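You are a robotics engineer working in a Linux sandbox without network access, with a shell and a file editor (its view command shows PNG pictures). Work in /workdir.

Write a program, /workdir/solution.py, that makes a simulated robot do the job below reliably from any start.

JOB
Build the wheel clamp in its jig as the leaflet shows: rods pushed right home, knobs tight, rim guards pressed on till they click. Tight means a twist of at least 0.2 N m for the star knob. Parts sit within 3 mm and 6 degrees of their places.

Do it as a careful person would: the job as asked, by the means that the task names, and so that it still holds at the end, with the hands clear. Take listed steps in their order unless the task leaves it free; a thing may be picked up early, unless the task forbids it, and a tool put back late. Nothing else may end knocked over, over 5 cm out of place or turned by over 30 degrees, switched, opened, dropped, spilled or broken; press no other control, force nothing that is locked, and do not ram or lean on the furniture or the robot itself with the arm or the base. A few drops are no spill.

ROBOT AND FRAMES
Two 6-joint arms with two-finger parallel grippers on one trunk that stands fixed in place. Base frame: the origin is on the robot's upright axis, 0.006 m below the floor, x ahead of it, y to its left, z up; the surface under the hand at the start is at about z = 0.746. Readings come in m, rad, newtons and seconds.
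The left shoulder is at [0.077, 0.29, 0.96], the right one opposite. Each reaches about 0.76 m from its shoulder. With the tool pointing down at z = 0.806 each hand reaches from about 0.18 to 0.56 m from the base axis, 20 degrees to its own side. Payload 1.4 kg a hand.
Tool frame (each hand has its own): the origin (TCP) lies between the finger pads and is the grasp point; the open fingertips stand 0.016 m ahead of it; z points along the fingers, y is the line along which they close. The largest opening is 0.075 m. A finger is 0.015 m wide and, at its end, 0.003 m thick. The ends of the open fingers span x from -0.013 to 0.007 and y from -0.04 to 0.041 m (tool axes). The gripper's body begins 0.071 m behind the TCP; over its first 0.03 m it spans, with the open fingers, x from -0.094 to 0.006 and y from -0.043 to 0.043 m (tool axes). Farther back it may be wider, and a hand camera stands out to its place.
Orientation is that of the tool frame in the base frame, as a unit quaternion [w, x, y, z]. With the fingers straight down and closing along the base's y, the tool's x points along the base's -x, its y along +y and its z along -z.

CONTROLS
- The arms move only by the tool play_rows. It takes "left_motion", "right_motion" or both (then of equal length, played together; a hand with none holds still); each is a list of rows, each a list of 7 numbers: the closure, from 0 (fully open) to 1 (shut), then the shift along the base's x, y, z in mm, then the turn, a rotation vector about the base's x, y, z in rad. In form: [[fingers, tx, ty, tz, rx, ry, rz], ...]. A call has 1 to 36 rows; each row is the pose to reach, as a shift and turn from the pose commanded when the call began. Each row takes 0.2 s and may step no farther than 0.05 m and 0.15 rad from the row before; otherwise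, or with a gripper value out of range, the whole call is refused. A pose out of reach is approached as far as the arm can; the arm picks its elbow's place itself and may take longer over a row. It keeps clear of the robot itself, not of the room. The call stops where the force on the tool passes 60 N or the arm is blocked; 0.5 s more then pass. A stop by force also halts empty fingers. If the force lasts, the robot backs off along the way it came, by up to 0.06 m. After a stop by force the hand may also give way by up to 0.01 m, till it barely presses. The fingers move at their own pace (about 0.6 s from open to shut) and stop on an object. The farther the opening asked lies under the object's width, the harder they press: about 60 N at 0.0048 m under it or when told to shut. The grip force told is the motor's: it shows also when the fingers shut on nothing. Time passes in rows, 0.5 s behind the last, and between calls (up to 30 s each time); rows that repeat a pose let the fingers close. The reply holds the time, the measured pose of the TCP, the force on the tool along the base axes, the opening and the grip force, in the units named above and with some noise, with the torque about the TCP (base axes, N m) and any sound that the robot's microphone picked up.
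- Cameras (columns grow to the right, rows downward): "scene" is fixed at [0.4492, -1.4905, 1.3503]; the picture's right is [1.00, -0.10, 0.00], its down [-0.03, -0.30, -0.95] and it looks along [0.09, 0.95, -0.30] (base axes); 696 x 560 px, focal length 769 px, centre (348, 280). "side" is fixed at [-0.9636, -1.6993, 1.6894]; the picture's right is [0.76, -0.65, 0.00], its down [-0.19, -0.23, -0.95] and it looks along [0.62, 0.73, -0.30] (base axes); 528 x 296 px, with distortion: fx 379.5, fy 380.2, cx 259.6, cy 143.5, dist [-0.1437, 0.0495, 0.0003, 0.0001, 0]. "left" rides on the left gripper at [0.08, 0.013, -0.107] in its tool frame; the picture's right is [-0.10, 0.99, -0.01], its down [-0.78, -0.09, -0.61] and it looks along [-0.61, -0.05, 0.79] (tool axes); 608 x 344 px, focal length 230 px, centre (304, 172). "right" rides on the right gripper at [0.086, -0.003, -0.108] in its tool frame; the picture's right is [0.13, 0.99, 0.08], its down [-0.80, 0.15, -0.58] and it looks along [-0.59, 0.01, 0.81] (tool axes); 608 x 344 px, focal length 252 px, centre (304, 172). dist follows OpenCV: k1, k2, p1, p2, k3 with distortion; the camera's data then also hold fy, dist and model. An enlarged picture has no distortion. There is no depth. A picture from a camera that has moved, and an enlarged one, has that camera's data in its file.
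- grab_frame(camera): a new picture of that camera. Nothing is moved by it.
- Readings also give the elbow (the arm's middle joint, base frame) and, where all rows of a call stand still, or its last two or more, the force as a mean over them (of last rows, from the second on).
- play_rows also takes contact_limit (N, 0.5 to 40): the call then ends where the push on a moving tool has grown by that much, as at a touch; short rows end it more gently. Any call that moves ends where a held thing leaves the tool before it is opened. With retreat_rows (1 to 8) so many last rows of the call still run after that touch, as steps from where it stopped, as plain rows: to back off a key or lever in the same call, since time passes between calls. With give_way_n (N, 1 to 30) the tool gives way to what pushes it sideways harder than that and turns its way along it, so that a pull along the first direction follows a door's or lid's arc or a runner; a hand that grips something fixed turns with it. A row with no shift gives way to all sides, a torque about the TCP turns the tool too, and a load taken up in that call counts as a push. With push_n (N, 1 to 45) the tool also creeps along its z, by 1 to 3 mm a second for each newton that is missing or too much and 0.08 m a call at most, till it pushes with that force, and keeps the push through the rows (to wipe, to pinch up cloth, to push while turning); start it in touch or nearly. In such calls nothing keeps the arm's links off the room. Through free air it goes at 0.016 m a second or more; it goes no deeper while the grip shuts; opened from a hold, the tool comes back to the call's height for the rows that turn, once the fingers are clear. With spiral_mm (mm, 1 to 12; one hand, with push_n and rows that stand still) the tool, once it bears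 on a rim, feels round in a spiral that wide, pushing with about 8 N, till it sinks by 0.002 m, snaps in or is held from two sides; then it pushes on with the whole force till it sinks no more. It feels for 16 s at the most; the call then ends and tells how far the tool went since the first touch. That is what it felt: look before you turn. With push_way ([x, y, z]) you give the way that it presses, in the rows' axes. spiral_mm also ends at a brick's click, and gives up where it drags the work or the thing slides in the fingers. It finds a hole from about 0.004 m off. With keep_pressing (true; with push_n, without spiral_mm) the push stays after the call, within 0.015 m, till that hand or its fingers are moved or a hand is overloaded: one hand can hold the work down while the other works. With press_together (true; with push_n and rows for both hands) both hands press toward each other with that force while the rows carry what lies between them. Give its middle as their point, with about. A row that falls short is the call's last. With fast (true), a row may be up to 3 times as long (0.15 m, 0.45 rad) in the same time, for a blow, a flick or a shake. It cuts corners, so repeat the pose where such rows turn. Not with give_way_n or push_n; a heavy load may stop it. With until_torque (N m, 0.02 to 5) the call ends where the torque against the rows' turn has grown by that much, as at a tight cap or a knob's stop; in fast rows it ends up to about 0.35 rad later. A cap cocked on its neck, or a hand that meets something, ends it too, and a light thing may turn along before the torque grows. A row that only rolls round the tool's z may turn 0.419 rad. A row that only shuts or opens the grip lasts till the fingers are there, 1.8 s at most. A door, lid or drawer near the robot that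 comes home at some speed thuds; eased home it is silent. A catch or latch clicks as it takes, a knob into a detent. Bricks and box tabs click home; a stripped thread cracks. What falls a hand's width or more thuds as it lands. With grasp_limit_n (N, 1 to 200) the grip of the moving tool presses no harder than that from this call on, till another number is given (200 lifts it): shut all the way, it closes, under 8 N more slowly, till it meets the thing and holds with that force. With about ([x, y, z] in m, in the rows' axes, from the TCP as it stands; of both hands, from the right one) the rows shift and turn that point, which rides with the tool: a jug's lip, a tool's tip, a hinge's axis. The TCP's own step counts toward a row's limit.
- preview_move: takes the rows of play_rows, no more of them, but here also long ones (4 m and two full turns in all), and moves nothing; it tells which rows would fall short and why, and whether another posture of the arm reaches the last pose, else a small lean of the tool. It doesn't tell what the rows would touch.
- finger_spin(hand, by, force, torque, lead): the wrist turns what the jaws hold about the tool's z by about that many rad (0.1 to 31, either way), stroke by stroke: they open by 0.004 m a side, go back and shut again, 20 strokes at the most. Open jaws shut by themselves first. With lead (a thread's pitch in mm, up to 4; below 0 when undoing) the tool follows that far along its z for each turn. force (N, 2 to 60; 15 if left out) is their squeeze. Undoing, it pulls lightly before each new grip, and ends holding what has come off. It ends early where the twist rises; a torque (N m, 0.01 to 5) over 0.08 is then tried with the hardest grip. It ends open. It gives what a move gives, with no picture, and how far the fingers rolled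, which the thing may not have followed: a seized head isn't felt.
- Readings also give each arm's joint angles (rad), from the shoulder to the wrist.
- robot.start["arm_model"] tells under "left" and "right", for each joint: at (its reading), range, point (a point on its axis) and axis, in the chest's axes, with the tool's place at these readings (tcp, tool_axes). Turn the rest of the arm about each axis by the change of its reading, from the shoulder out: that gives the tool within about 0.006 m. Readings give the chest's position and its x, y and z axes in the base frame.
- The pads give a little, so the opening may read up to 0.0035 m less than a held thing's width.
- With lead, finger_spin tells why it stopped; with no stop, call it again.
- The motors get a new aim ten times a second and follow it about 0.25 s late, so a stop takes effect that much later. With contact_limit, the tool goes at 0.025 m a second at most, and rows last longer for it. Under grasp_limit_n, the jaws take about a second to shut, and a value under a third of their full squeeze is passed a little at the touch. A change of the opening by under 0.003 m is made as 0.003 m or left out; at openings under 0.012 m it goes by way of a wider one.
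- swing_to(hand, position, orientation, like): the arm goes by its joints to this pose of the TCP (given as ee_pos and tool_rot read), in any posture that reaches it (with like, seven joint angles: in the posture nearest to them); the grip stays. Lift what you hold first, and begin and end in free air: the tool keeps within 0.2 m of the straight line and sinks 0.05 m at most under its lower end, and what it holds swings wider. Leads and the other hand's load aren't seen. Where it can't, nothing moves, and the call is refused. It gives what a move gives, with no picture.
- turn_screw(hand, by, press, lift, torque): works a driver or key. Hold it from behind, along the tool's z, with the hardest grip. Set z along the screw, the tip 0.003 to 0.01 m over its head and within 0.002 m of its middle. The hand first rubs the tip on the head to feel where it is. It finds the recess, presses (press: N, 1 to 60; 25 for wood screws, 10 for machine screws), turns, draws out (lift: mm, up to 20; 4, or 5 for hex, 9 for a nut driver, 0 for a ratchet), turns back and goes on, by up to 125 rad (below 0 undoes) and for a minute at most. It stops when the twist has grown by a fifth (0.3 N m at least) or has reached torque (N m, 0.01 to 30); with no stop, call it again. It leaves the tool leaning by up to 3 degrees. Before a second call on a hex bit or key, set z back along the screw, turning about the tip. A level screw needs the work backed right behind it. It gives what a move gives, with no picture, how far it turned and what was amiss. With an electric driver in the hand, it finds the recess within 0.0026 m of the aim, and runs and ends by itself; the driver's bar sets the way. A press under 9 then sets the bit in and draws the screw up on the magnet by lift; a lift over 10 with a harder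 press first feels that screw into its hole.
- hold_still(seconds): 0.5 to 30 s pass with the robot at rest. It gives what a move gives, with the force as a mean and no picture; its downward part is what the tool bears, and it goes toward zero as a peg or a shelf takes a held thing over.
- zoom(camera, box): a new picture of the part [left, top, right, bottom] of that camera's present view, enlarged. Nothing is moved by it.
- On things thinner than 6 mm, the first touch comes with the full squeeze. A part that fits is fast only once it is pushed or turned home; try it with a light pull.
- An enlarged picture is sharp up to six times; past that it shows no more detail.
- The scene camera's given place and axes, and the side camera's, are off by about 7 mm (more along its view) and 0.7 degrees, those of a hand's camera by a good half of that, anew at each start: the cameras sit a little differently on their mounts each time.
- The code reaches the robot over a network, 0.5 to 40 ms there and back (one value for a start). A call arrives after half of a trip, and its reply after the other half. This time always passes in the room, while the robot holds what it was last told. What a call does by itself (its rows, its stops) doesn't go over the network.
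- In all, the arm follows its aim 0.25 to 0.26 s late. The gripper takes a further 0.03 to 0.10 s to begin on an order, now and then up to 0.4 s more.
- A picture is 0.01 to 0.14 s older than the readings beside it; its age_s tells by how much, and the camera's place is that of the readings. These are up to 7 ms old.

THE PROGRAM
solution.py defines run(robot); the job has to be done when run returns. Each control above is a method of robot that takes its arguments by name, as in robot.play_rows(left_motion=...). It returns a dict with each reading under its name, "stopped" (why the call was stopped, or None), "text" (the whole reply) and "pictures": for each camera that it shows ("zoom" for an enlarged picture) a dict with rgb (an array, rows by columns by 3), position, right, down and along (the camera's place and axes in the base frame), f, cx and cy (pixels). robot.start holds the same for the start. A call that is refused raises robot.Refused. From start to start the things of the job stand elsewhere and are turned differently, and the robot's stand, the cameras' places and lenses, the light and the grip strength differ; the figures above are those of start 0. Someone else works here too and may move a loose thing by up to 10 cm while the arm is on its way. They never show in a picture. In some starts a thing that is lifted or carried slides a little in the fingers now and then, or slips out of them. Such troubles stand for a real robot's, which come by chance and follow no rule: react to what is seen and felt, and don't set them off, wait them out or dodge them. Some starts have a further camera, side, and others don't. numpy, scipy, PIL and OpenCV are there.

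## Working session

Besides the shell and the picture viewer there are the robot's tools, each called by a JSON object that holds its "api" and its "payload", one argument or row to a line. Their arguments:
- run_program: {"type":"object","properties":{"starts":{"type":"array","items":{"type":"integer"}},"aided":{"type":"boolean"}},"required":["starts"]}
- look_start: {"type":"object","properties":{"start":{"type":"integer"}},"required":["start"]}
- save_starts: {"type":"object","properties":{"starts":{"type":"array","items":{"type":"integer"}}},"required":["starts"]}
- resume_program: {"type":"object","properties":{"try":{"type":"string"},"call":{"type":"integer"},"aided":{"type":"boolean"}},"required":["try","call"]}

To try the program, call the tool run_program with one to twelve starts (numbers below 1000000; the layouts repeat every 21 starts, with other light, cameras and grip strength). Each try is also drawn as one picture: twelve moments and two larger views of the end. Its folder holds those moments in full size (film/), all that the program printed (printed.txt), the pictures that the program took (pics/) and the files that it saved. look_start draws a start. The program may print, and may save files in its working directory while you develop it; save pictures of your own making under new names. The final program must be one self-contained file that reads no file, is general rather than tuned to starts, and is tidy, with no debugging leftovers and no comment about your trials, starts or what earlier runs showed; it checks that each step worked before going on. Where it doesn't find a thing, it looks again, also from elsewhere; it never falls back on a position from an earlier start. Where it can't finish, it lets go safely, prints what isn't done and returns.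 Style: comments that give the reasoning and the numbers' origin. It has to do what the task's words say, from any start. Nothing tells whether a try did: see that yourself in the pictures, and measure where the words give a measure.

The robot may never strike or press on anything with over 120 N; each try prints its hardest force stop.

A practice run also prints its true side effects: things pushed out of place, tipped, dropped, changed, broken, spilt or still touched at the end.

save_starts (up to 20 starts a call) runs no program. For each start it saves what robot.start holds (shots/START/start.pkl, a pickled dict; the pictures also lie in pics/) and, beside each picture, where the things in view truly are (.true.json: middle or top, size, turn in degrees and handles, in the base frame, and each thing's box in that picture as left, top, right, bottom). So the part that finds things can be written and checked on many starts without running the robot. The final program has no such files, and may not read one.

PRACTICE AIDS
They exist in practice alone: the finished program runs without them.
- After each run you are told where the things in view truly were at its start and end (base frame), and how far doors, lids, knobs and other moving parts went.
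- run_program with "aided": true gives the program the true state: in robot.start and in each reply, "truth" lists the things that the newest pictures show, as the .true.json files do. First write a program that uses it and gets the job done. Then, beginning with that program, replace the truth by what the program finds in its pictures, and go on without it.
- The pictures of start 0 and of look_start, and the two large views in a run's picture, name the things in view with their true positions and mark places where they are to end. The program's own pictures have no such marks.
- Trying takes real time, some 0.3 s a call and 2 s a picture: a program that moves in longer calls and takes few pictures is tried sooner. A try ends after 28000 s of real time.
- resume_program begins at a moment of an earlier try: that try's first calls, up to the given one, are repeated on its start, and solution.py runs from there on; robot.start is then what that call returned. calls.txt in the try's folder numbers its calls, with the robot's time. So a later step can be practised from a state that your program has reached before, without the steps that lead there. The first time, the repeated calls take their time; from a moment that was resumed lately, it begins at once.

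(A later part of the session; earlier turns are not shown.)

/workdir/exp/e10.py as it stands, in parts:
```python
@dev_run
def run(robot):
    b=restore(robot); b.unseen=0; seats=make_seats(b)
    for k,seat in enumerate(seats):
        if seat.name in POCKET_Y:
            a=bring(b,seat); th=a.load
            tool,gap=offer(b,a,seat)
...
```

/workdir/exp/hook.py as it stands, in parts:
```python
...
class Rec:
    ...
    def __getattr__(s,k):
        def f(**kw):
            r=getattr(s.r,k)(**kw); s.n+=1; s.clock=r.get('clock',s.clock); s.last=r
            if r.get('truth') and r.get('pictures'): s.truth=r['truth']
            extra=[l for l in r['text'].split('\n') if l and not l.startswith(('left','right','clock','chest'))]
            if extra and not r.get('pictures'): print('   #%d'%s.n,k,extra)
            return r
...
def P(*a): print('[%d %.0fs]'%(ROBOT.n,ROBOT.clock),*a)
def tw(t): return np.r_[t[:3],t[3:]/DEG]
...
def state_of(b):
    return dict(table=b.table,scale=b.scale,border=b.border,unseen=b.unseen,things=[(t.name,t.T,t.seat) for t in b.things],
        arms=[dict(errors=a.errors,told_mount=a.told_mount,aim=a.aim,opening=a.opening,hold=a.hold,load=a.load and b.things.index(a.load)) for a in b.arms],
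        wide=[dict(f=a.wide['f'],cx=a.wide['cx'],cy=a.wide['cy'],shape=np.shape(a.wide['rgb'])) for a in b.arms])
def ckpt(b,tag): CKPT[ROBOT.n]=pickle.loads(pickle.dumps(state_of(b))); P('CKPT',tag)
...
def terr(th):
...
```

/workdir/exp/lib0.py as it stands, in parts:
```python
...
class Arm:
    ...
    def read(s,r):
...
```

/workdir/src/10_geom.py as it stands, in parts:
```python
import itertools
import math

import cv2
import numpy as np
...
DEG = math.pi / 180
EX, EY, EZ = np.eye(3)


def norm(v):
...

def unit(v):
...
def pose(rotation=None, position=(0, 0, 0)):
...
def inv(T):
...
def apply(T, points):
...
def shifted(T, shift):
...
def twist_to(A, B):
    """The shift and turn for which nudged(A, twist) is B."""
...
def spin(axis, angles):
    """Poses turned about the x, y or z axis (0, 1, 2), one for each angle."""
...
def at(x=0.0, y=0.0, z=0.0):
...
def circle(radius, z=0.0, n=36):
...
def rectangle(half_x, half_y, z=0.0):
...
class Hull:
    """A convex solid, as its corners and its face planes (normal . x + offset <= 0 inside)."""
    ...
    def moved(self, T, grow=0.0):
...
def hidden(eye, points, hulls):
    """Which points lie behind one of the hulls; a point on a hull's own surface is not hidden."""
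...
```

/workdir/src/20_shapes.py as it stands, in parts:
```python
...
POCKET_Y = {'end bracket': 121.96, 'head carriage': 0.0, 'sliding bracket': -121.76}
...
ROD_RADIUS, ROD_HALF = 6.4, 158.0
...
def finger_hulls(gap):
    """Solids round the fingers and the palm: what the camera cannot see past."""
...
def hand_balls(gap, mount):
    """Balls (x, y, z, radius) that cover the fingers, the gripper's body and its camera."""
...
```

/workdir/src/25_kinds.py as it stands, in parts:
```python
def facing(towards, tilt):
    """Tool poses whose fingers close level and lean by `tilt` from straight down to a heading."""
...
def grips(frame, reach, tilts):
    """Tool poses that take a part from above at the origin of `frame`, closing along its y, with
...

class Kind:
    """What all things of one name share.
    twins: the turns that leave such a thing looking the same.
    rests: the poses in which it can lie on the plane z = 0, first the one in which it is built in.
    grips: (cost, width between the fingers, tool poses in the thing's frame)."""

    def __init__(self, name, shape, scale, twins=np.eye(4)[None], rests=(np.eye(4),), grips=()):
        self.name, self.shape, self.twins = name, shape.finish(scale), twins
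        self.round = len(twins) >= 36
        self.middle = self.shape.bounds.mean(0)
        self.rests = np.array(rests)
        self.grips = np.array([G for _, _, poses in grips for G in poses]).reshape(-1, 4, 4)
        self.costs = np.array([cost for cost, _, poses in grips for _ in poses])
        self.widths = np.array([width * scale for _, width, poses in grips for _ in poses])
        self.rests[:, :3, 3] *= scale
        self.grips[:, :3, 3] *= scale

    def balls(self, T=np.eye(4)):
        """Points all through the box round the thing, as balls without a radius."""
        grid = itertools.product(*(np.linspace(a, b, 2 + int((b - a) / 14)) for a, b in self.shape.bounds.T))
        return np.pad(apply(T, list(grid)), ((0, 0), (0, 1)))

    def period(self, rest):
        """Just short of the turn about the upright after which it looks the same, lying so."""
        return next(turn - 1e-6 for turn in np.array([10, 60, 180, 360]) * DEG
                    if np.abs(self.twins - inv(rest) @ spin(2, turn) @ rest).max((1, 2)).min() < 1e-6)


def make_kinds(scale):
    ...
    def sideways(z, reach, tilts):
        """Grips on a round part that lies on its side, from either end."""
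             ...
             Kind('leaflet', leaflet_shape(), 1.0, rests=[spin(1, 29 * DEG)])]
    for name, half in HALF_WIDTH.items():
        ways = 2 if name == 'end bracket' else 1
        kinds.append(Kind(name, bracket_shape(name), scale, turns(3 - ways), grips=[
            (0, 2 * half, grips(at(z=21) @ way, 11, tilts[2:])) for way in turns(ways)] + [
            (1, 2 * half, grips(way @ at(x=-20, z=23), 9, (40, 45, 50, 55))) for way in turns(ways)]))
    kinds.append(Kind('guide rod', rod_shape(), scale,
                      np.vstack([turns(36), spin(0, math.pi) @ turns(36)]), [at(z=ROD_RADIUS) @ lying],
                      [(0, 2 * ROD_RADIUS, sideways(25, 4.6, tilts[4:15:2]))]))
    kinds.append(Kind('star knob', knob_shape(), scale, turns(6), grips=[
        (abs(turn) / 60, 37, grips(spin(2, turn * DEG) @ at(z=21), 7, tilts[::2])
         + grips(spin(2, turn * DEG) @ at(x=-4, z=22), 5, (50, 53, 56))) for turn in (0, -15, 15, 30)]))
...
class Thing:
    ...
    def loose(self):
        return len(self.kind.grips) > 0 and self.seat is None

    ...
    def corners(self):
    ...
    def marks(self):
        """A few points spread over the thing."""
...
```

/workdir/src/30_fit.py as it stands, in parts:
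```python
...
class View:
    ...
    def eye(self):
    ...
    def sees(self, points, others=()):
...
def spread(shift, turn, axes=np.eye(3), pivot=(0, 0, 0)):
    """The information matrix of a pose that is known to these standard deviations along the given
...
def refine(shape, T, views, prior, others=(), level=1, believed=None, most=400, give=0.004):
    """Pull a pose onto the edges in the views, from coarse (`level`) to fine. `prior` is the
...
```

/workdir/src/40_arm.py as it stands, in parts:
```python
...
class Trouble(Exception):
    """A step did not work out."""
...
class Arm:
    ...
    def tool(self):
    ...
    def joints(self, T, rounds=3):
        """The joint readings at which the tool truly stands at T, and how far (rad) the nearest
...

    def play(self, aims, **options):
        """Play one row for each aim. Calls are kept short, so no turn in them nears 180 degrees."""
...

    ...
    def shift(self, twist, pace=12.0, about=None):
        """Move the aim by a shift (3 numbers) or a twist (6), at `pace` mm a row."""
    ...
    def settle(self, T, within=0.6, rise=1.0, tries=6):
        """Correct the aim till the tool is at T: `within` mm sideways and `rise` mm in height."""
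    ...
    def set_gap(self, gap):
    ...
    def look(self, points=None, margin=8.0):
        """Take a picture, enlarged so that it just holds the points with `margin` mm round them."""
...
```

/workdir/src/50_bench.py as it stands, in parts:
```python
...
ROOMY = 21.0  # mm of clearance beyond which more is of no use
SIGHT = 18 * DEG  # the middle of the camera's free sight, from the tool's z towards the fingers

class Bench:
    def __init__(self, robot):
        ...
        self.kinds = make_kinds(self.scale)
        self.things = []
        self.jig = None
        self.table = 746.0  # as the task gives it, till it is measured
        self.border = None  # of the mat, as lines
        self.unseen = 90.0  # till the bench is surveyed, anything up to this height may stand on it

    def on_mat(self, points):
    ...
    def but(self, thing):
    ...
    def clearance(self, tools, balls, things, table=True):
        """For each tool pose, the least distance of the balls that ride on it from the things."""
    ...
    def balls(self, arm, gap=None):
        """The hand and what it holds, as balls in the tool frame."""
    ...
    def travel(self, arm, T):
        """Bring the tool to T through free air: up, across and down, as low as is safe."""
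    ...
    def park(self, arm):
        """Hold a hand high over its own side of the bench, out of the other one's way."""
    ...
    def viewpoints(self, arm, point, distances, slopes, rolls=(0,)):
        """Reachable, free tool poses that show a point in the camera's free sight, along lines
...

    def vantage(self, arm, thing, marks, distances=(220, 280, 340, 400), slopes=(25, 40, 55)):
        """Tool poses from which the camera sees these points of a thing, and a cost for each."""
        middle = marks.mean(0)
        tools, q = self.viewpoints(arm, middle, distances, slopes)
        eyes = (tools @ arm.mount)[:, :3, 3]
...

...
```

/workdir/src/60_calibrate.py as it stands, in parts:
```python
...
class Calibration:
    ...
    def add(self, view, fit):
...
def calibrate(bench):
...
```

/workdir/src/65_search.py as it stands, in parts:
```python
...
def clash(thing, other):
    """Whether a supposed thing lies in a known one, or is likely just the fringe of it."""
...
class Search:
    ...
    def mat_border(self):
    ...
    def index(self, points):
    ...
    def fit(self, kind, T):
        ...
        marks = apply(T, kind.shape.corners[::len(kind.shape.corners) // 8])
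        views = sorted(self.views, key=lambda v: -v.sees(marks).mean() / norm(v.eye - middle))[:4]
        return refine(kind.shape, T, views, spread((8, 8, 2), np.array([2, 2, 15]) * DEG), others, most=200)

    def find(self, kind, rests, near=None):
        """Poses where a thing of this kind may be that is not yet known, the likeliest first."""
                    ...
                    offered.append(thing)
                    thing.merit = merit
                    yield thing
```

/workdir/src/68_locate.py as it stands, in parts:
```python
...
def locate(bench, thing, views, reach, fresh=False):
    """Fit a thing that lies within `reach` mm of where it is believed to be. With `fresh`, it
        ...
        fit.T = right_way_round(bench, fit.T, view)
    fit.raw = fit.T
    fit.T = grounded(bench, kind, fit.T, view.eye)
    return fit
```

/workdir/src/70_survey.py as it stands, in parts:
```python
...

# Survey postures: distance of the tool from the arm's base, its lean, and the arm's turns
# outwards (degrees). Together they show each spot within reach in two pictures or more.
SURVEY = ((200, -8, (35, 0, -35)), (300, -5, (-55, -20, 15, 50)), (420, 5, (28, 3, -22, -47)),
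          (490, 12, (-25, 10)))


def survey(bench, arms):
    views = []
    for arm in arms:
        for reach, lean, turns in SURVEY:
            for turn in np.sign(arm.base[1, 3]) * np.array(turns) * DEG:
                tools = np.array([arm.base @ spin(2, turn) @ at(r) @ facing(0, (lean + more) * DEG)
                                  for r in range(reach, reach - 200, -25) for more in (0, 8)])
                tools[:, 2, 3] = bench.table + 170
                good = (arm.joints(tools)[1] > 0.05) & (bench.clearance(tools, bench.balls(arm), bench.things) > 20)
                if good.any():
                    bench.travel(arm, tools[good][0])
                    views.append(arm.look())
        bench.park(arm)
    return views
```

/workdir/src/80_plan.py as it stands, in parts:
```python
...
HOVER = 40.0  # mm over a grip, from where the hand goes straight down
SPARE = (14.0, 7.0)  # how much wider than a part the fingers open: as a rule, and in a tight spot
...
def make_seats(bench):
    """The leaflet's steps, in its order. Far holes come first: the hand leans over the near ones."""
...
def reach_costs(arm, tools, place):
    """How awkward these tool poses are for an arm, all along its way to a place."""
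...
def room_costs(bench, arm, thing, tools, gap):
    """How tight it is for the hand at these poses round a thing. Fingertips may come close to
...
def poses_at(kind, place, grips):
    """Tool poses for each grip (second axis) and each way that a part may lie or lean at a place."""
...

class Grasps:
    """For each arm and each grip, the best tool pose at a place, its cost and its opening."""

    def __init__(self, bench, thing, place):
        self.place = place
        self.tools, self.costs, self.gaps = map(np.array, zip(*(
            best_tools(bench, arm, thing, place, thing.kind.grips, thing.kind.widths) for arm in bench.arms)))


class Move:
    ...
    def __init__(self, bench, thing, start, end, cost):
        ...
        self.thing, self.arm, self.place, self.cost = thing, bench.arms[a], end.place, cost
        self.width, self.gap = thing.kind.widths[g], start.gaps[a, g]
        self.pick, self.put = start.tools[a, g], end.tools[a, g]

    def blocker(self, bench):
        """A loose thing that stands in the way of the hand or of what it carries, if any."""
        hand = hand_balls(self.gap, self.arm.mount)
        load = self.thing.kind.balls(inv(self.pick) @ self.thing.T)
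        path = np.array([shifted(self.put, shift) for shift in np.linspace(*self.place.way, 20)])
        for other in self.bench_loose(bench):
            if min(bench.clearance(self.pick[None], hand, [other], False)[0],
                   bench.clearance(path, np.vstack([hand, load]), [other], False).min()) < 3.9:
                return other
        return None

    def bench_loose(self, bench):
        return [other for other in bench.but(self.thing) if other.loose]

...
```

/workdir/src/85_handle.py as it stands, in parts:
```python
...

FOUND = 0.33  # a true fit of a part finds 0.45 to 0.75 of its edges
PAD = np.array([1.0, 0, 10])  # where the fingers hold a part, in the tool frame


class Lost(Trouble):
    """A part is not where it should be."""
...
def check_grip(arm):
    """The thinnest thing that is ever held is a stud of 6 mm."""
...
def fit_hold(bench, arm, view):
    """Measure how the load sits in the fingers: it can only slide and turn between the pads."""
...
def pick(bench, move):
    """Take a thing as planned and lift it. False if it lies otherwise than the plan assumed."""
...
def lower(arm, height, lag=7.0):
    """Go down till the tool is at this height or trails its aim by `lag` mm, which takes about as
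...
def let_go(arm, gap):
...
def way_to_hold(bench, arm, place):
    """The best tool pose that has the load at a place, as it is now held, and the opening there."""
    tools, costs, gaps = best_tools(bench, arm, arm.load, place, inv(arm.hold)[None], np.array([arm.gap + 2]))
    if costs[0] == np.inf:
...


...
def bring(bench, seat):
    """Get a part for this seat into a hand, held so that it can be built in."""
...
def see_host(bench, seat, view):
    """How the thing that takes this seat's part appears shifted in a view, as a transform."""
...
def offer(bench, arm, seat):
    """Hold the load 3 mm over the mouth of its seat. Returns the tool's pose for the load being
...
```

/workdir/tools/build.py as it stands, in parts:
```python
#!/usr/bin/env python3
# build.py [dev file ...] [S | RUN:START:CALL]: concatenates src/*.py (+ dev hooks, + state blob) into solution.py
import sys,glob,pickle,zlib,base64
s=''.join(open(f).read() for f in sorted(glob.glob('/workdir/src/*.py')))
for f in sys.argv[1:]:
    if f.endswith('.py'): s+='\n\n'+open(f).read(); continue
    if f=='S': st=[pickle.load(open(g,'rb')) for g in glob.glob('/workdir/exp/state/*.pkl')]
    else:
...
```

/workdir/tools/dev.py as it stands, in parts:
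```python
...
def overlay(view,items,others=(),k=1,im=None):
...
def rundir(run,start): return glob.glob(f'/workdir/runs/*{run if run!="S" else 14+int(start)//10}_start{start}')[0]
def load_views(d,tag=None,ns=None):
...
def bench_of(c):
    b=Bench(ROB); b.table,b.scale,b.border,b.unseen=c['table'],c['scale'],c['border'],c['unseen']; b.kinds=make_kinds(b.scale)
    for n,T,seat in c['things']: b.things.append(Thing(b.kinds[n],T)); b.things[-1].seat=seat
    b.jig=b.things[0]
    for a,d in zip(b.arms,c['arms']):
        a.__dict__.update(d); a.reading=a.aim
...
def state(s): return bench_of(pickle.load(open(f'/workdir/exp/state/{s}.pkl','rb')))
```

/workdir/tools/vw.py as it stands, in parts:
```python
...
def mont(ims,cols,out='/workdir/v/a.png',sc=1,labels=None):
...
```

```bash
cd /workdir && ls runs/019_start0 runs/019_start0/pics runs/019_start0/film && tools/pr 019 0 80; cat tools/vw.py; ls runs
```

```text
runs/019_start0:
calls.txt
ckpt.pkl
film
film.png
log.pkl
pics
play.pkl
printed.txt
solution.py

runs/019_start0/film:
00_0s.png
01_7s.png
02_7s.png
03_12s.png
04_19s.png
05_19s.png
06_26s.png
07_26s.png
08_33s.png
09_39s.png
10_39s.png
11_39s.png

runs/019_start0/pics:
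000_left.json
000_left.png
000_right.json
000_right.png
000_scene.json
000_scene.png
000_side.json
000_side.png
004_zoom.json
004_zoom.png
007_zoom.json
007_zoom.png
010_zoom.json
010_zoom.png
017_zoom.json
017_zoom.png
020_zoom.json
020_zoom.png
023_zoom.json
023_zoom.png
028_zoom.json
028_zoom.png
038_zoom.json
038_zoom.png
041_zoom.json
041_zoom.png
[0 0s] move end bracket [624. 337. 759.] left 25/25 to end bracket
[3 7s]   locate 0.49 295 [0.27 1.66 0.   0.   0.   0.16] dz 0.9
[6 9s]   locate 0.51 292 [-0.8   0.01 -0.    0.   -0.    0.08] dz 0.4
[9 11s]   locate 0.51 298 [-0.58 -0.44  0.    0.    0.   -0.03] dz 0.5
[15 17s]   hold 0.52 272 [ 1.39  0.03  0.52 -0.15  0.14 -0.13] gap 33.2
[17 19s]   hold 0.46 267 [-0.01 -0.03 -0.06 -0.01  0.04  0.03] gap 33.2
[17 19s]   host 0.65 177 [-0.05  0.04  0.75  0.04 -0.06  0.12]
[17 19s]   miss [ 4.91  0.18 -8.64  0.19 -1.2   0.4 ]
[20 21s]   hold 0.50 272 [ 0.11  0.   -0.13 -0.25  0.08  0.23] gap 33.2
[20 21s]   host 0.69 168 [-0.61 -0.43  0.59  0.06  0.11  0.04]
[20 21s]   miss [-0.09 -0.6  -1.19 -0.38 -0.14  0.15]
[25 24s]   hold 0.50 272 [-0.    0.03 -0.05 -0.04  0.02  0.01] gap 33.2
[25 24s]   host 0.68 170 [-0.14 -0.83  1.71  0.04 -0.   -0.02]
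[25 24s]   miss [-0.48 -0.03  0.44 -0.13  0.14 -0.18]
[25 24s]     lower above 10.8 behind -3.9 [ 0.5  1.2 -3.4] [-3.59  0.41]
[26 26s]     lower above 3.2 behind -0.7 [-0.2  0.6 -0.9] [-4.91  1.05]
[27 26s]     lower above 1.2 behind 0.5 [-1.   0.2  2.4] [-4.51  1.15]
[28 27s]     lower above 0.8 behind 1.6 [-1.1 -0.6  3.9] [-4.41  2.05]
[29 28s]     lower above 0.7 behind 3.0 [-1.5  0.2  6. ] [-4.41  2.15]
[30 29s]     lower above 0.0 behind 3.8 [-2.7  0.   8.2] [-4.61  1.45]
[33 33s]   host 0.74 188 [-0.6  -0.63  1.04 -0.05  0.07 -0.  ]
[33 33s] seated 0.43 [-0.59  2.74  2.49  6.11  1.57 -0.16] [ 0.4  6.7 -1.2]
[33 33s] CKPT end bracket
[33 33s] move head carriage [360. 378. 766.] left 20/20 to head carriage
[35 39s]   locate 0.03 394 [ 12.77 -11.66   0.     0.    -0.    -3.23] dz -0.4
Traceback (most recent call last):
  File "solution.py", line 1947, in run
    try: body(ROBOT)
         ~~~~^^^^^^^
  File "solution.py", line 1985, in run
    a=bring(b,seat); th=a.load
  File "solution.py", line 1882, in bring
    if pick(bench, move):
       ~~~~^^^^^^^^^^^^^
  File "solution.py", line 1819, in pick
    raise Lost(thing, 'is gone from its place')
<run_path>.Lost: a head carriage is gone from its place
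[35 39s] end; cpu 1
import cv2,numpy as np,pickle
def mont(ims,cols,out='/workdir/v/a.png',sc=1,labels=None):
    ims=[cv2.resize(i,None,fx=sc,fy=sc,interpolation=cv2.INTER_AREA if sc<1 else cv2.INTER_CUBIC) if sc!=1 else i for i in ims]
    ims=[np.dstack([i]*3) if i.ndim==2 else i for i in ims]
    h=max(i.shape[0] for i in ims); w=max(i.shape[1] for i in ims); rows=(len(ims)+cols-1)//cols
    M=np.zeros((rows*h,cols*w,3),np.uint8)
    for k,i in enumerate(ims):
        y,x=(k//cols)*h,(k%cols)*w; M[y:y+i.shape[0],x:x+i.shape[1]]=i
        if labels is not None: cv2.putText(M,str(labels[k]),(x+3,y+12),0,0.42,(255,255,0),1)
    cv2.imwrite(out,M[...,::-1])
002_start0
004_start0
005_start0
005_start5
005_start6
006_start0
007_start0
007_start21
007_start42
008_start21
008_start3
009_start0
009_start6
010_start0
011_start1
011_start11
011_start13
011_start16
011_start18
011_start2
011_start3
011_start4
011_start6
011_start8
012_start16
012_start6
013_start6
014_start0
014_start1
014_start2
014_start3
014_start4
014_start5
014_start6
014_start7
014_start8
014_start9
015_start10
015_start11
015_start12
015_start13
015_start14
015_start15
015_start16
015_start17
015_start18
015_start19
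016_start1
016_start10
016_start18
016_start6
017_start0
018_start0
019_start0
```

View /workdir/start0/pics/000_scene.png

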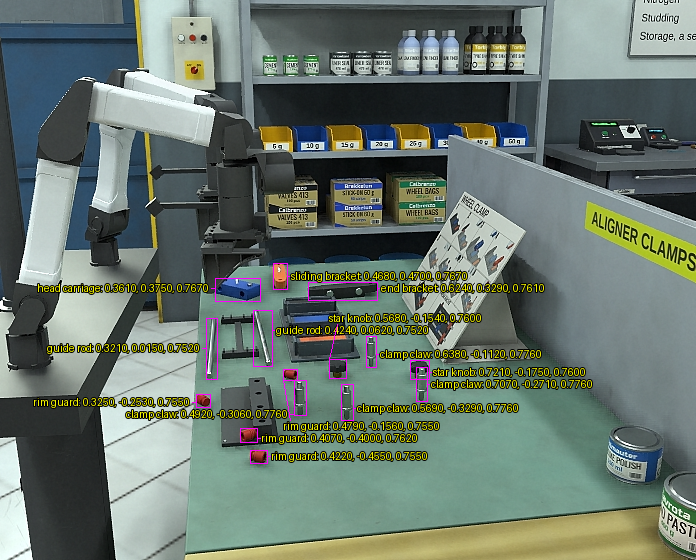

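```bash
cd /workdir && cat > /tmp/a.py <<'E'
import sys; sys.path.insert(0,'/workdir/tools')
from dev import *
d=rundir('019',0); V=load_views(d); b=state(0)
ims=[overlay(v,[(b.kinds[n].shape,T) for n,T in v.log['fits']]) for v in V[4:8]]
mont(ims,2,labels=[v.n for v in V[4:8]])
for L in pickle.load(open(d+'/log.pkl','rb')):
    print(L['n'],[(t['name'],t['centre'],t.get('yaw'),t.get('tilt')) for t in L['truth'] or [] if t['name'] in('end bracket','jig','assembly jig')])
print(L['truth'])
E
rm -f v/a.png; python3 /tmp/a.py
```

```text
3 [('end bracket', [0.624, 0.329, 0.761], 100.0, 0)]
6 [('end bracket', [0.624, 0.329, 0.761], 100.0, 0)]
9 [('end bracket', [0.624, 0.329, 0.761], 100.0, 0)]
15 [('end bracket', [0.619, 0.329, 0.793], 100.0, 1)]
17 [('end bracket', [0.53, 0.197, 0.809], 93.0, 1)]
20 [('end bracket', [0.535, 0.198, 0.802], 94.0, 0)]
25 [('end bracket', [0.535, 0.198, 0.8], 94.0, 0)]
33 [('end bracket', [0.535, 0.198, 0.792], 94.0, 0)]
35 [('end bracket', [0.535, 0.198, 0.792], 94.0, 0)]
[{'name': 'end bracket', 'centre': [0.535, 0.198, 0.792], 'size': [0.036, 0.176, 0.03], 'yaw': 94.0, 'tilt': 0, 'foot_top_z': [0.777, 0.807]}, {'name': 'head carriage', 'centre': [0.449, 0.334, 0.767], 'size': [0.05, 0.108, 0.043], 'yaw': -130.0, 'tilt': 0, 'foot_top_z': [0.746, 0.788]}, {'name': 'sliding bracket', 'centre': [0.468, 0.47, 0.767], 'size': [0.033, 0.176, 0.043], 'yaw': 1.0, 'tilt': 0, 'foot_top_z': [0.746, 0.788]}, {'name': 'guide rod', 'centre': [0.321, 0.015, 0.752], 'size': [0.013, 0.013, 0.316], 'yaw': -178.0, 'tilt': 90, 'foot_top_z': [0.746, 0.758]}, {'name': 'guide rod', 'centre': [0.424, 0.062, 0.752], 'size': [0.013, 0.013, 0.316], 'yaw': -175.0, 'tilt': 90, 'foot_top_z': [0.746, 0.758]}, {'name': 'clamp claw', 'centre': [0.492, -0.306, 0.776], 'size':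 [0.02, 0.02, 0.061], 'yaw': -147.0, 'tilt': 0, 'foot_top_z': [0.746, 0.807]}, {'name': 'clamp claw', 'centre': [0.569, -0.329, 0.776], 'size': [0.02, 0.02, 0.061], 'yaw': 156.0, 'tilt': 0, 'foot_top_z': [0.746, 0.807]}, {'name': 'clamp claw', 'centre': [0.707, -0.271, 0.776], 'size': [0.02, 0.02, 0.061], 'yaw': 81.0, 'tilt': 0, 'foot_top_z': [0.746, 0.807]}, {'name': 'clamp claw', 'centre': [0.638, -0.112, 0.776], 'size': [0.02, 0.02, 0.061], 'yaw': 62.0, 'tilt': 0, 'foot_top_z': [0.746, 0.807]}, {'name': 'star knob', 'centre': [0.568, -0.154, 0.76], 'size': [0.035, 0.031, 0.029], 'yaw': -154.0, 'tilt': 0, 'foot_top_z': [0.746, 0.774]}, {'name': 'star knob', 'centre': [0.721, -0.175, 0.76], 'size': [0.035, 0.031, 0.029], 'yaw': -150.0, 'tilt': 0, 'foot_top_z': [0.746, 0.774]}, {'name': 'rim guard', 'centre': [0.479, -0.156, 0.755], 'size': [0.018, 0.018, 0.021], 'yaw': 150.0, 'tilt': 90, 'foot_top_z': [0.746, 0.763]}, {'name': 'rim guard', 'centre': [0.325, -0.253, 0.755], 'size': [0.018, 0.018, 0.021], 'yaw': -50.0, 'tilt': 90, 'foot_top_z': [0.746, 0.763]}, {'name': 'rim guard', 'centre': [0.422, -0.455, 0.755], 'size': [0.018, 0.018, 0.021], 'yaw': 158.0, 'tilt': 90, 'foot_top_z': [0.746, 0.763]}, {'name': 'rim guard', 'centre': [0.407, -0.4, 0.762], 'size': [0.018, 0.018, 0.021], 'yaw': 31.0, 'tilt': 90, 'foot_top_z': [0.753, 0.771]}]
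```

View /workdir/v/a.png

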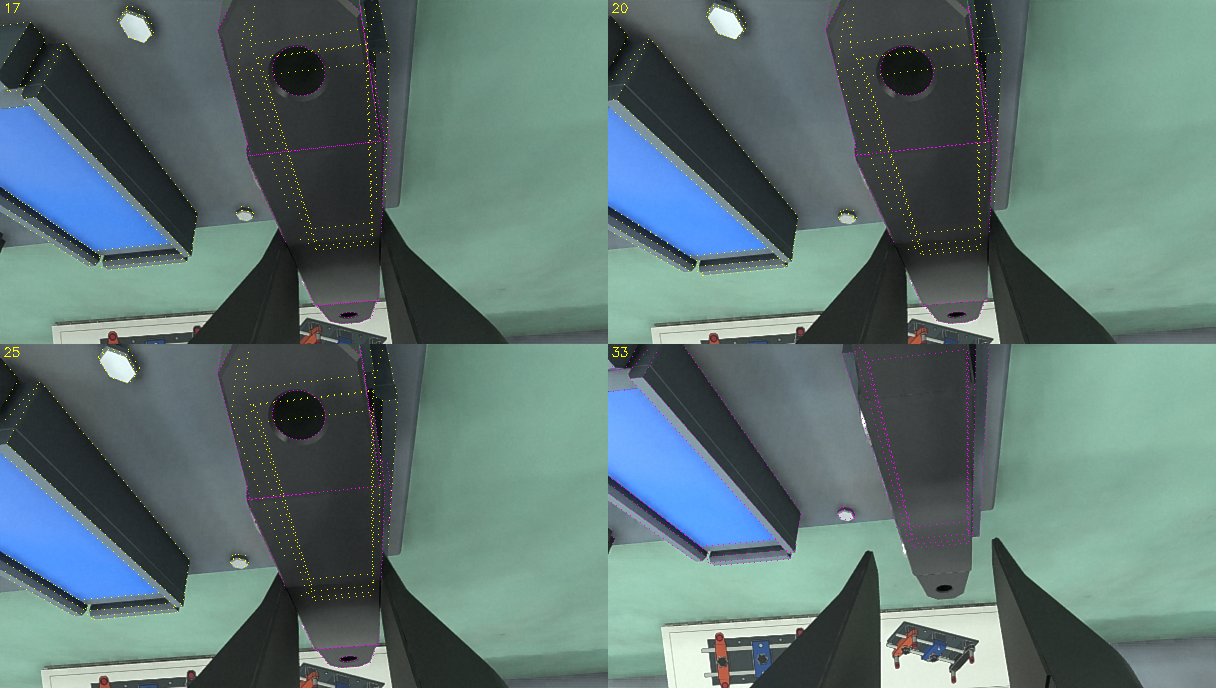

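```bash
cd /workdir && python3 - <<'E'
import re
p='src/50_bench.py'; s=open(p).read()
s=s.replace("""        self.things = []
        self.jig = None
""","""        self.things, self.seats = [], []
        self.jig = None
""")
i=s.index('    def vantage(')
s=s[:i]+'''    def vantage(self, arm, thing, marks, dislike):
        """The best tool pose from which the camera sees these points of a thing, and its cost."""
        middle, other = marks.mean(0), self.other(arm)
        tools, q = self.viewpoints(arm, middle, (220, 280, 340, 400), (10, 25, 40, 55, 65))
        eyes = (tools @ arm.mount)[:, :3, 3]
        costs = (np.linalg.norm(eyes - middle, axis=1) / 150 + np.abs(q[:, 4:]).sum(1) + dislike(unit(eyes - middle))
                 + np.linalg.norm(tools[:, :3, 3] - arm.tool[:3, 3], axis=1) / 500)
        hulls = self.hulls(thing, middle) + [hull.moved(other.tool) for hull in finger_hulls(other.gap) + [HAND]]
        best = (math.inf, None)
        for k in np.argsort(costs):
            if costs[k] < best[0]:
                best = min(best, (costs[k] + 8 * hidden(eyes[k], marks, hulls).mean(), tools[k]), key=first)
        return best

    def face(self, thing, marks, dislike, arms=None):
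        """Bring whichever camera does it best into sight of these points, and return its arm.
        `dislike` gives a cost for each direction from the points to the camera."""
        cost, T, arm = min(((*self.vantage(arm, thing, marks, dislike), arm) for arm in arms or self.arms), key=first)
        if T is None:
            raise Trouble('no camera can get near enough')
        if not arms:
            self.park(self.other(arm))
        self.travel(arm, T)
        return arm
'''
open(p,'w').write(s)
p='src/10_geom.py'; s=open(p).read()
s=s.replace("import math\n","import math\nfrom operator import itemgetter\n")
s=s.replace("EX, EY, EZ = np.eye(3)\n","EX, EY, EZ = np.eye(3)\nfirst = itemgetter(0)\n")
open(p,'w').write(s)
E
grep -n "first" src/*.py | grep -v '"""' | grep -v '#' | cut -c1-150
```

```text
src/10_geom.py:18:first = itemgetter(0)
src/25_kinds.py:23:    rests: the poses in which it can lie on the plane z = 0, first the one in which it is built in.
src/40_arm.py:159:        for first in range(0, len(aims), 30):
src/40_arm.py:160:            part = aims[first:first + 30]
src/40_arm.py:208:        first = joints_for(inv(self.base) @ self.aim)
src/40_arm.py:209:        rows = max(rows, math.ceil(np.abs(q - first).sum() / 0.1))
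src/40_arm.py:210:        self.play(self.base @ links(np.linspace(first, q, rows + 1)[1:])[6])
src/50_bench.py:71:        first, last = joints_for(inv(arm.base) @ np.array([arm.aim, arm.reading_for(T)]))
src/50_bench.py:78:                stops = [first, *np.clip(arm.joints(over)[0], JOINT_LOW + 0.03, JOINT_HIGH - 0.03), last]
src/50_bench.py:126:                best = min(best, (costs[k] + 8 * hidden(eyes[k], marks, hulls).mean(), tools[k]), key=first)
src/50_bench.py:132:        cost, T, arm = min(((*self.vantage(arm, thing, marks, dislike), arm) for arm in arms or self.arms), key=first)
src/60_calibrate.py:135:def first_sight(bench, arm):
src/60_calibrate.py:157:        calibration.add(*first_sight(bench, arm))
src/68_locate.py:57:        first = refine(kind.shape, T, views, prior, others, 2)
src/68_locate.py:59:            first.T = T = slide_along(kind.shape, first.T, views, 2 * reach, others)
src/68_locate.py:60:        fits.append(refine(kind.shape, first.T, views, prior, others, 2, T))
src/80_plan.py:93:    for first, last in ((0, 1), (1, 4), (4, 12), (12, 40)):
src/80_plan.py:95:            k = (rank >= first) & (rank < last) & (bound + extra + 0.7 < costs.min(0)) & (widths == width)
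src/80_plan.py:179:    first, last = (np.array([grasps.costs.ravel() for grasps in some]) for some in (starts, ends))
src/80_plan.py:181:    return 3 + (first[:, None] + last).min(2) + np.linalg.norm(here[:, None] - there, axis=2) / 500
```

```bash
cd /workdir && python3 - <<'E'
import re
def sub(p,a,b,n=1):
    s=open(p).read(); assert a in s,(p,a); open(p,'w').write(s.replace(a,b) if n==0 else s.replace(a,b,n))
sub('src/10_geom.py',"first = itemgetter(0)\n","rating = itemgetter(0)  # of a (rating, what is rated) pair\n")
sub('src/50_bench.py',"key=first","key=rating",0)
sub('src/50_bench.py',"""        middle, other = marks.mean(0), self.other(arm)
""","""        middle = marks.mean(0)
""")
sub('src/50_bench.py',"[hull.moved(other.tool) for hull in finger_hulls(other.gap) + [HAND]]","self.other(arm).hulls()")
sub('src/40_arm.py',"""    def play(self""","""    def hulls(self):
        \"\"\"Solids round the whole hand, which the other camera cannot see past.\"\"\"
        wrist = Hull([circle(50, z, 8) - 44 * EX for z in (-220, -90)])
        camera = Hull(apply(self.mount, [rectangle(16, 16, z) for z in (-28, 2)]))
        return [hull.moved(self.tool, 2) for hull in finger_hulls(self.gap) + [wrist, camera]]

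    def play(self""")
open('src/70_survey.py','w').write('''

# Survey postures: distance of the tool from the arm's base, its lean, and the arm's turns
# outwards (degrees). Together they show each spot within reach in two pictures or more.
SURVEY = ((200, -8, (35, 0, -35)), (300, -5, (-55, -20, 15, 50)), (420, 5, (28, 3, -22, -47)),
          (490, 12, (-25, 10)))
# What is on the bench. Large things come first, so that bits of them are not taken for small ones.
STOCK = {'leaflet': 1, 'holder': 1, 'sliding bracket': 1, 'head carriage': 1, 'rack': 1,
         'guide rod': 2, 'end bracket': 1, 'rim guard': 4, 'clamp claw': 4, 'star knob': 2}


def survey(bench, offset=0):
    views = []
    for arm in bench.arms:
        bench.park(bench.other(arm))
        for reach, lean, turns in SURVEY:
            for turn in np.sign(arm.base[1, 3]) * np.add(turns, offset) * DEG:
                tools = np.array([arm.base @ spin(2, turn) @ at(r) @ facing(0, (lean + more) * DEG)
                                  for r in range(reach, reach - 200, -25) for more in (0, 8)])
                tools[:, 2, 3] = bench.table + 170
                good = (arm.joints(tools)[1] > 0.05) & (bench.clearance(tools, bench.balls(arm), bench.things) > 20)
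                if good.any():
                    bench.travel(arm, tools[good][0])
                    views.append(arm.look())
    return views


def look_round(bench, points, count):
    """Pictures of a patch of the bench, from sides as unlike as can be."""
    views, middle = [], points.mean(0)
    for _ in range(count):
        used = [unit(view.eye - middle) for view in views]
        arm = bench.face(None, middle[None] + 40 * EZ, lambda sights: sum(
            6 * np.maximum(0.7 - np.linalg.norm(sights - sight, axis=1), 0) for sight in used) - 2 * sights[:, 2])
        views.append(arm.look(points, 30))
    return views


def inspect(bench, thing):
    """Look at a supposed part from close by and measure its pose. False if it is not there."""
    if thing.name == 'guide rod':
        ends = [thing.corners[side * thing.shape.corners[:, 2] > 0] for side in (-1, 1)]
        views = [bench.face(thing, end[::20], lambda sights: -2 * sights[:, 2]).look(end, 45) for end in ends]
    else:
        # The end bracket's way round shows on its long sides.
        liked = 4 * thing.T[:3, 1] if thing.name == 'end bracket' else EZ
        views = [bench.face(thing, thing.marks, lambda sights: -np.abs(sights @ liked)).look(thing.corners, 18)]
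    fit = locate(bench, thing, views, 16, fresh=True)
    for view in views: view.log['fits'].append((thing.name, fit.T))  #D
    P('  inspect', thing.name, '%.2f' % fit.score, fit.count, thing.middle.round(), tw(twist_to(thing.T, fit.T)))  #D
    thing.T = fit.T
    return fit.score > FOUND and not any(clash(thing, other) for other in bench.but(thing))


def register(bench, candidates, tries):
    """Add the first of some candidates to the bench that proves to be there."""
    for thing in itertools.islice(candidates, tries):
        with contextlib.suppress(Trouble):
            if not thing.loose or inspect(bench, thing):
                bench.things.append(thing)
                return True
    return False


def seek(bench, kind, near=None):
    """Find one more part of a kind, however it lies: round the place `near`, then all over."""
    bench.unseen = UNSEEN
    for attempt in range(near is None, 3):
        if attempt == 0:
            views = look_round(bench, circle(150) + [*near[:2], bench.table], 3)
        else:
            # A black part on a black plate shows only in enlarged pictures.
            views, near = survey(bench, 8 * (-1) ** attempt), None
            for plate in bench.things:
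                if plate.name in ('jig', 'holder', 'rack'):
                    views += look_round(bench, plate.corners, 2)
        if register(bench, Search(bench, views).find(kind, kind.rests, near), 4):
            bench.unseen = 0
            return
    raise Trouble(f'a {kind.name} was not found')


def take_stock(bench):
    search = Search(bench, survey(bench))
    bench.border = search.mat_border()
    bench.things = [thing for thing in bench.things if thing.name != 'leaflet']
    for name, count in STOCK.items():
        candidates = search.find(bench.kinds[name], bench.kinds[name].rests)
        for _ in range(count):
            register(bench, candidates, 2)
    for name, count in STOCK.items():
        while len(bench.kinds[name].grips) and sum(thing.name == name for thing in bench.things) < count:
            seek(bench, bench.kinds[name])
    bench.unseen = 0
''')
sub('src/10_geom.py',"import itertools\n","import contextlib\nimport itertools\n")
sub('src/50_bench.py',"        self.unseen = 90.0  # till the bench is surveyed, anything up to this height may stand on it\n","        self.unseen = UNSEEN  # the height up to which unknown things may stand on the bench\n")
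sub('src/50_bench.py',"SIGHT = 18","UNSEEN = 90.0  # the tallest loose part, a claw, stands under this height even on a plate\nSIGHT = 18")
sub('src/85_handle.py',"FOUND = 0.33  # a true fit of a part finds 0.45 to 0.75 of its edges\n","")
s=open('src/68_locate.py').read(); open('src/68_locate.py','w').write("\n\nFOUND = 0.33  # a true fit of a part finds 0.45 to 0.75 of its edges\n"+s)
sub('src/65_search.py',"-v.sees(marks).mean() / norm(v.eye - middle))","-v.sees(marks).mean() * v.f / norm(v.eye - middle))")
sub('src/65_search.py',"                    thing.merit = merit\n","                    thing.merit = merit  #D\n")
sub('src/68_locate.py',"    fit.raw = fit.T\n","    fit.raw = fit.T  #D\n")
s=open('src/85_handle.py').read()
s=re.sub(r"^(\s+(P\(|view\.log).*)$",r"\1  #D",s,flags=re.M); open('src/85_handle.py','w').write(s)
E
cat > tools/ed.py <<'E'
def sub(p,a,b,n=1):
    import glob
    p=glob.glob('/workdir/src/%s*'%p)[0] if '/' not in p else p
    s=open(p).read(); assert a in s,(p,a); open(p,'w').write(s.replace(a,b) if n==0 else s.replace(a,b,n))
def func(p,name,new):
    """replace top-level def/class or method `name`"""
    import glob,re
    p=glob.glob('/workdir/src/%s*'%p)[0] if '/' not in p else p
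    L=open(p).read().split('\n'); i=[k for k,l in enumerate(L) if re.match(r'\s*(def|class) %s\b'%name,l)]; assert len(i)==1,(p,name,i); i=i[0]
    ind=len(L[i])-len(L[i].lstrip()); j=i+1
    while j<len(L) and (not L[j].strip() or len(L[j])-len(L[j].lstrip())>ind): j+=1
    if new:
        while not L[j-1].strip(): j-=1
    open(p,'w').write('\n'.join(L[:i]+(new.strip('\n').split('\n') if new else [])+L[j:]))
E
grep -n "#D" src/85_handle.py | cut -c1-80
```

```text
37:    view.log['fits'].append((arm.load.name, fit.T))  #D
38:    P('  hold %.2f' % fit.score, fit.count, tw(lever(PAD - arm.hold[:3, 3]) @
54:        view.log['fits'].append((thing.name, fit.T))  #D
55:        P('  locate %.2f' % fit.score, fit.count, tw(twist_to(thing.T, fit.T)
76:        P('    lower above %.1f behind %.1f' % (above, behind), arm.force, (a
107:    view.log['fits'].append((thing.name, fit.T))  #D
108:    P('  put %.2f' % fit.score, fit.T[:3, 3] - place.T[:3, 3], fit.T[:3, 2])
121:        P('move', move.thing.name, move.thing.middle.round(), move.arm.side,
136:    view.log['fits'].append((host.name, fit.T))  #D
137:    P('  host %.2f' % fit.score, fit.count, tw(lever(spot - host.T[:3, 3]) @
154:        P('  miss', tw(miss))  #D
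```

```bash
cd /workdir && python3 - <<'E'
import sys; sys.path.insert(0,'tools')
from ed import *
sub('25_','''class Kind:
    """What all things of one name share.
    twins: the turns that leave such a thing looking the same.
    rests: the poses in which it can lie on the plane z = 0, first the one in which it is built in.
    grips: (cost, width between the fingers, tool poses in the thing's frame)."""

    def __init__(self, name, shape, scale, twins=np.eye(4)[None], rests=(np.eye(4),), grips=()):
''','''class Grips:
    """Ways to hold a thing, from groups of (cost, width between the fingers, tool poses in its frame)."""

    def __init__(self, groups, scale=1.0):
        self.poses = np.array([G for _, _, poses in groups for G in poses]).reshape(-1, 4, 4)
        self.poses[:, :3, 3] *= scale
        self.costs = np.array([cost for cost, _, poses in groups for _ in poses])
        self.widths = np.array([width * scale for _, width, poses in groups for _ in poses])


class Kind:
    """What all things of one name share.
    twins: the turns that leave such a thing looking the same.
    rests: the poses in which it can lie on the plane z = 0, first the one in which it is built in.
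    grips, shoves: ways to hold it for carrying, and ways that only serve to slide it along."""

    def __init__(self, name, shape, scale, twins=np.eye(4)[None], rests=(np.eye(4),), grips=(), shoves=()):
''')
sub('25_','''        self.grips = np.array([G for _, _, poses in grips for G in poses]).reshape(-1, 4, 4)
        self.costs = np.array([cost for cost, _, poses in grips for _ in poses])
        self.widths = np.array([width * scale for _, width, poses in grips for _ in poses])
        self.rests[:, :3, 3] *= scale
        self.grips[:, :3, 3] *= scale
''','''        self.rests[:, :3, 3] *= scale
        self.part, self.grips, self.shoves = bool(grips), Grips(grips, scale), Grips(shoves, scale)
''')
sub('25_',"len(self.kind.grips) > 0 and","self.kind.part and")
sub('70_',"len(bench.kinds[name].grips) and","bench.kinds[name].part and")
sub('25_',"""                      [(0, 2 * ROD_RADIUS, sideways(25, 4.6, tilts[4:15:2]))]))
""","""                      [(0, 2 * ROD_RADIUS, sideways(25, 4.6, tilts[4:15:2]))],
                      [(8 + 8 * G[2, 2], 2 * ROD_RADIUS, [G])
                       for G in sideways(ROD_HALF - 16, 6, range(-60, 61, 10)) if G[2, 2] < 0.01]))
""")
func('80_','best_tools','''
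def best_tools(bench, arm, thing, place, grips):
    """For each grip, the best tool pose at a place, its cost, and how wide to open there."""
    tools, leaning = poses_at(thing.kind, place, grips.poses)
    bound = reach_costs(arm, tools, place) + leaning[:, None] + grips.costs / 2
    costs, gaps = np.full(bound.shape, np.inf), np.zeros(bound.shape)
    rank = bound.argsort(0).argsort(0)
    # Room is slow to work out, so poses are tried in order of promise till none can do better.
    for first, last in ((0, 1), (1, 4), (4, 12), (12, 40)):
        for (extra, spare), width in itertools.product(enumerate(SPARE), set(grips.widths)):
            k = (rank >= first) & (rank < last) & (bound + extra + 0.7 < costs.min(0)) & (grips.widths == width)
            if k.any():
                new = bound[k] + extra + room_costs(bench, arm, thing, shifted(tools[k], place.way[-1]), width + spare)
                gaps[k] = np.where(new < costs[k], width + spare, gaps[k])
                costs[k] = np.minimum(new, costs[k])
    best = costs.argmin(0), np.arange(len(grips.poses))
    return tools[best], costs[best], gaps[best]
''')
func('80_','Grasps','''
class Grasps:
    """For each arm and each grip, the best tool pose at a place, its cost and its opening."""

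    def __init__(self, bench, thing, place, grips=None):
        self.place, self.grips = place, grips or thing.kind.grips
        self.tools, self.costs, self.gaps = map(np.array, zip(*(
            best_tools(bench, arm, thing, place, self.grips) for arm in bench.arms)))
''')
sub('80_',"thing.kind.widths[g]","start.grips.widths[g]")
func('80_','blocker','''
    def blocker(self, bench):
        """A loose thing that stands in the way of the hand or of what it carries, if any."""
        hand = hand_balls(self.gap, self.arm.mount)
        laden = np.vstack([hand, self.thing.kind.balls(inv(self.pick) @ self.thing.T)])
        path = np.array([shifted(self.put, shift) for shift in np.linspace(*self.place.way, 20)])
        for other in bench.but(self.thing):
            if other.loose and min(bench.clearance(self.pick[None], hand, [other], False)[0],
                                   bench.clearance(path, laden, [other], False).min()) < 3.9:
                return other
        return None
''')
func('80_','bench_loose','')
sub('80_',"        return None\n\ndef free_places","        return None\n\n\ndef free_places")
sub('85_',"place, inv(arm.hold)[None], np.array([arm.gap + 2]))","place, Grips([(0, arm.gap + 2, [inv(arm.hold)])]))")
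func('85_','pick','''
def grasp(bench, move):
    """Close the fingers on a thing as planned. False if it lies otherwise than the plan assumed."""
    arm, thing = move.arm, move.thing
    grip = inv(thing.T) @ move.pick
    bench.park(bench.other(arm))
    arm.opening = move.gap
    bench.travel(arm, shifted(move.pick, HOVER * EZ))
    for height, reach in ((14, 14), (0, 4), (0, 3)):
        view = arm.look(thing.corners, reach + 3)
        fit = locate(bench, thing, [view], reach)
        view.log['fits'].append((thing.name, fit.T))  #D
        P('  locate %.2f' % fit.score, fit.count, tw(twist_to(thing.T, fit.T)), 'dz %.1f' % (fit.raw[2, 3] - fit.T[2, 3]))  #D
        if fit.score > FOUND:
            thing.T = fit.T
        elif height:
            raise Lost(thing, 'is gone from its place')
        change = twist_to(move.pick, thing.T @ grip)
        if height and (norm(change[:3]) > 6 or norm(change[3:]) > 6 * DEG):
            return False
        arm.settle(shifted(thing.T @ grip, height * EZ), 1.0, 1.5, 3)
    arm.set_gap(0)
    arm.load, arm.hold = thing, inv(grip)
    check_grip(arm)
    return True
''')
sub('85_','''        if pick(bench, move):
''','''        if grasp(bench, move):
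            move.arm.shift(HOVER * EZ, 8)
            fit_hold(bench, move.arm, move.arm.look(move.thing.corners))
''')
open('src/90_build.py','w').write('''

def set_bracket(bench, arm, seat):
    bracket = arm.load
    tool, gap = offer(bench, arm, seat)
    lower(arm, tool[2, 3] - 1)
    let_go(arm, gap)
    bracket.T, bracket.seat, seat.thing = seat.T, seat, bracket
    view = arm.look(bracket.corners, 20)
    expected = see_host(bench, seat, view) @ seat.T
    fit = refine(bracket.shape, expected, [view], spread(3, 3 * DEG), bench.hulls(bracket))
    view.log['fits'].append((bracket.name, fit.T))  #D
    P('seated %.2f' % fit.score, tw(twist_to(expected, fit.T)), terr(bracket))  #D


FITTERS = {name: set_bracket for name in POCKET_Y}


def build_in(bench, seat):
    for _ in range(4):
        try:
            return FITTERS[seat.name](bench, bring(bench, seat), seat)
        except Lost as lost:
            P('LOST', lost)  #D
            bench.things.remove(lost.thing)
            seek(bench, lost.thing.kind, lost.thing.middle)
''')
s=open('exp/hook.py').read()
s=s.replace("things=[(t.name,t.T,t.seat) for t in b.things]","things=[(t.name,t.T,t.seat and b.seats.index(t.seat)) for t in b.things]")
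s=s.replace("""    for n,T,seat in c['things']: b.things.append(Thing(b.kinds[n],T)); b.things[-1].seat=seat
    b.jig=b.things[0]
""","""    b.things=[Thing(b.kinds[n],T) for n,T,_ in c['things']]; b.jig=b.things[0]; b.seats=make_seats(b)
    for t,(_,_,k) in zip(b.things,c['things']):
        if k is not None: t.seat=b.seats[k]; t.seat.thing=t; t.seat.done=k in c.get('done',[k])
""").replace("return dict(table=b.table,","return dict(done=[k for k,s in enumerate(b.seats) if s.done],table=b.table,")
s=s.replace("""            if r.get('truth') and r.get('pictures'): s.truth=r['truth']
""","""            if r.get('truth') and r.get('pictures'): s.truth=r['truth']
""")
open('exp/hook.py','w').write(s)
s=open('tools/dev.py').read()
s=s.replace("""    for n,T,seat in c['things']: b.things.append(Thing(b.kinds[n],T)); b.things[-1].seat=seat
    b.jig=b.things[0]
""","""    b.things=[Thing(b.kinds[n],T) for n,T,_ in c['things']]; b.jig=b.things[0]; b.seats=make_seats(b)
    for t,(_,_,k) in zip(b.things,c['things']):
        if k is not None: t.seat=b.seats[k]; t.seat.thing=t; t.seat.done=k in c.get('done',[k])
""")
s+='''def P(*a): print(*a)
def ck(run,start,n=None):
    C=pickle.load(open(rundir(run,start)+'/ckpt.pkl','rb')); return bench_of(C[n or max(C)])
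def show(run,start,ns,cols=2,sc=1):
    d=rundir(run,start); C=pickle.load(open(d+'/ckpt.pkl','rb')); kinds=make_kinds(C[max(C)]['scale']) if C else state(int(start)%21).kinds
    V=load_views(d,ns=ns); import os
    if os.path.exists('/workdir/v/a.png'): os.remove('/workdir/v/a.png')
    mont([overlay(v,[(kinds[n].shape,T) for n,T in v.log['fits']]) for v in V],cols,labels=[v.n for v in V],sc=sc)
'''
open('tools/dev.py','w').write(s)
open('tools/show','w').write('''#!/usr/bin/env python3
# show RUN START n1,n2,.. [cols] [scale]
import sys; sys.path.insert(0,'/workdir/tools')
from dev import *
a=sys.argv; ns=[k for p in a[3].split(',') for k in (range(int(p.split('-')[0]),int(p.split('-')[-1])+1))]
show(a[1],a[2],ns,int(a[4]) if len(a)>4 else 2,float(a[5]) if len(a)>5 else 1)
''')
open('exp/e11.py','w').write('''@dev_run
def run(robot):
    b=Bench(robot); calibrate(b); P('calibrated'); take_stock(b); b.seats=make_seats(b); ckpt(b,'stock')
    for seat in b.seats[:3]:
        build_in(b,seat); seat.done=True; ckpt(b,seat.label)
''')
E
chmod +x tools/show; python3 tools/build.py exp/hook.py exp/e11.py; python3 tools/dry.py 0
```

```text
2103 lines
0 19s cket:[4]l25/25 iage:[4]l20/20 cket:[7]l35/35 rod:[4]r0/10 rod:[4]r10/10 knob:[6]r40/40 knob:[8]r50/50 claw:[8]r0/0 l25/25 claw:[6]r40/40 claw:[7]r45/45 claw:[7]r40/40 uard:[7]l45/45 uard:[11]r20/70 uard:[11]r5/5 l50/40 uard:[7]r45/45 
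```

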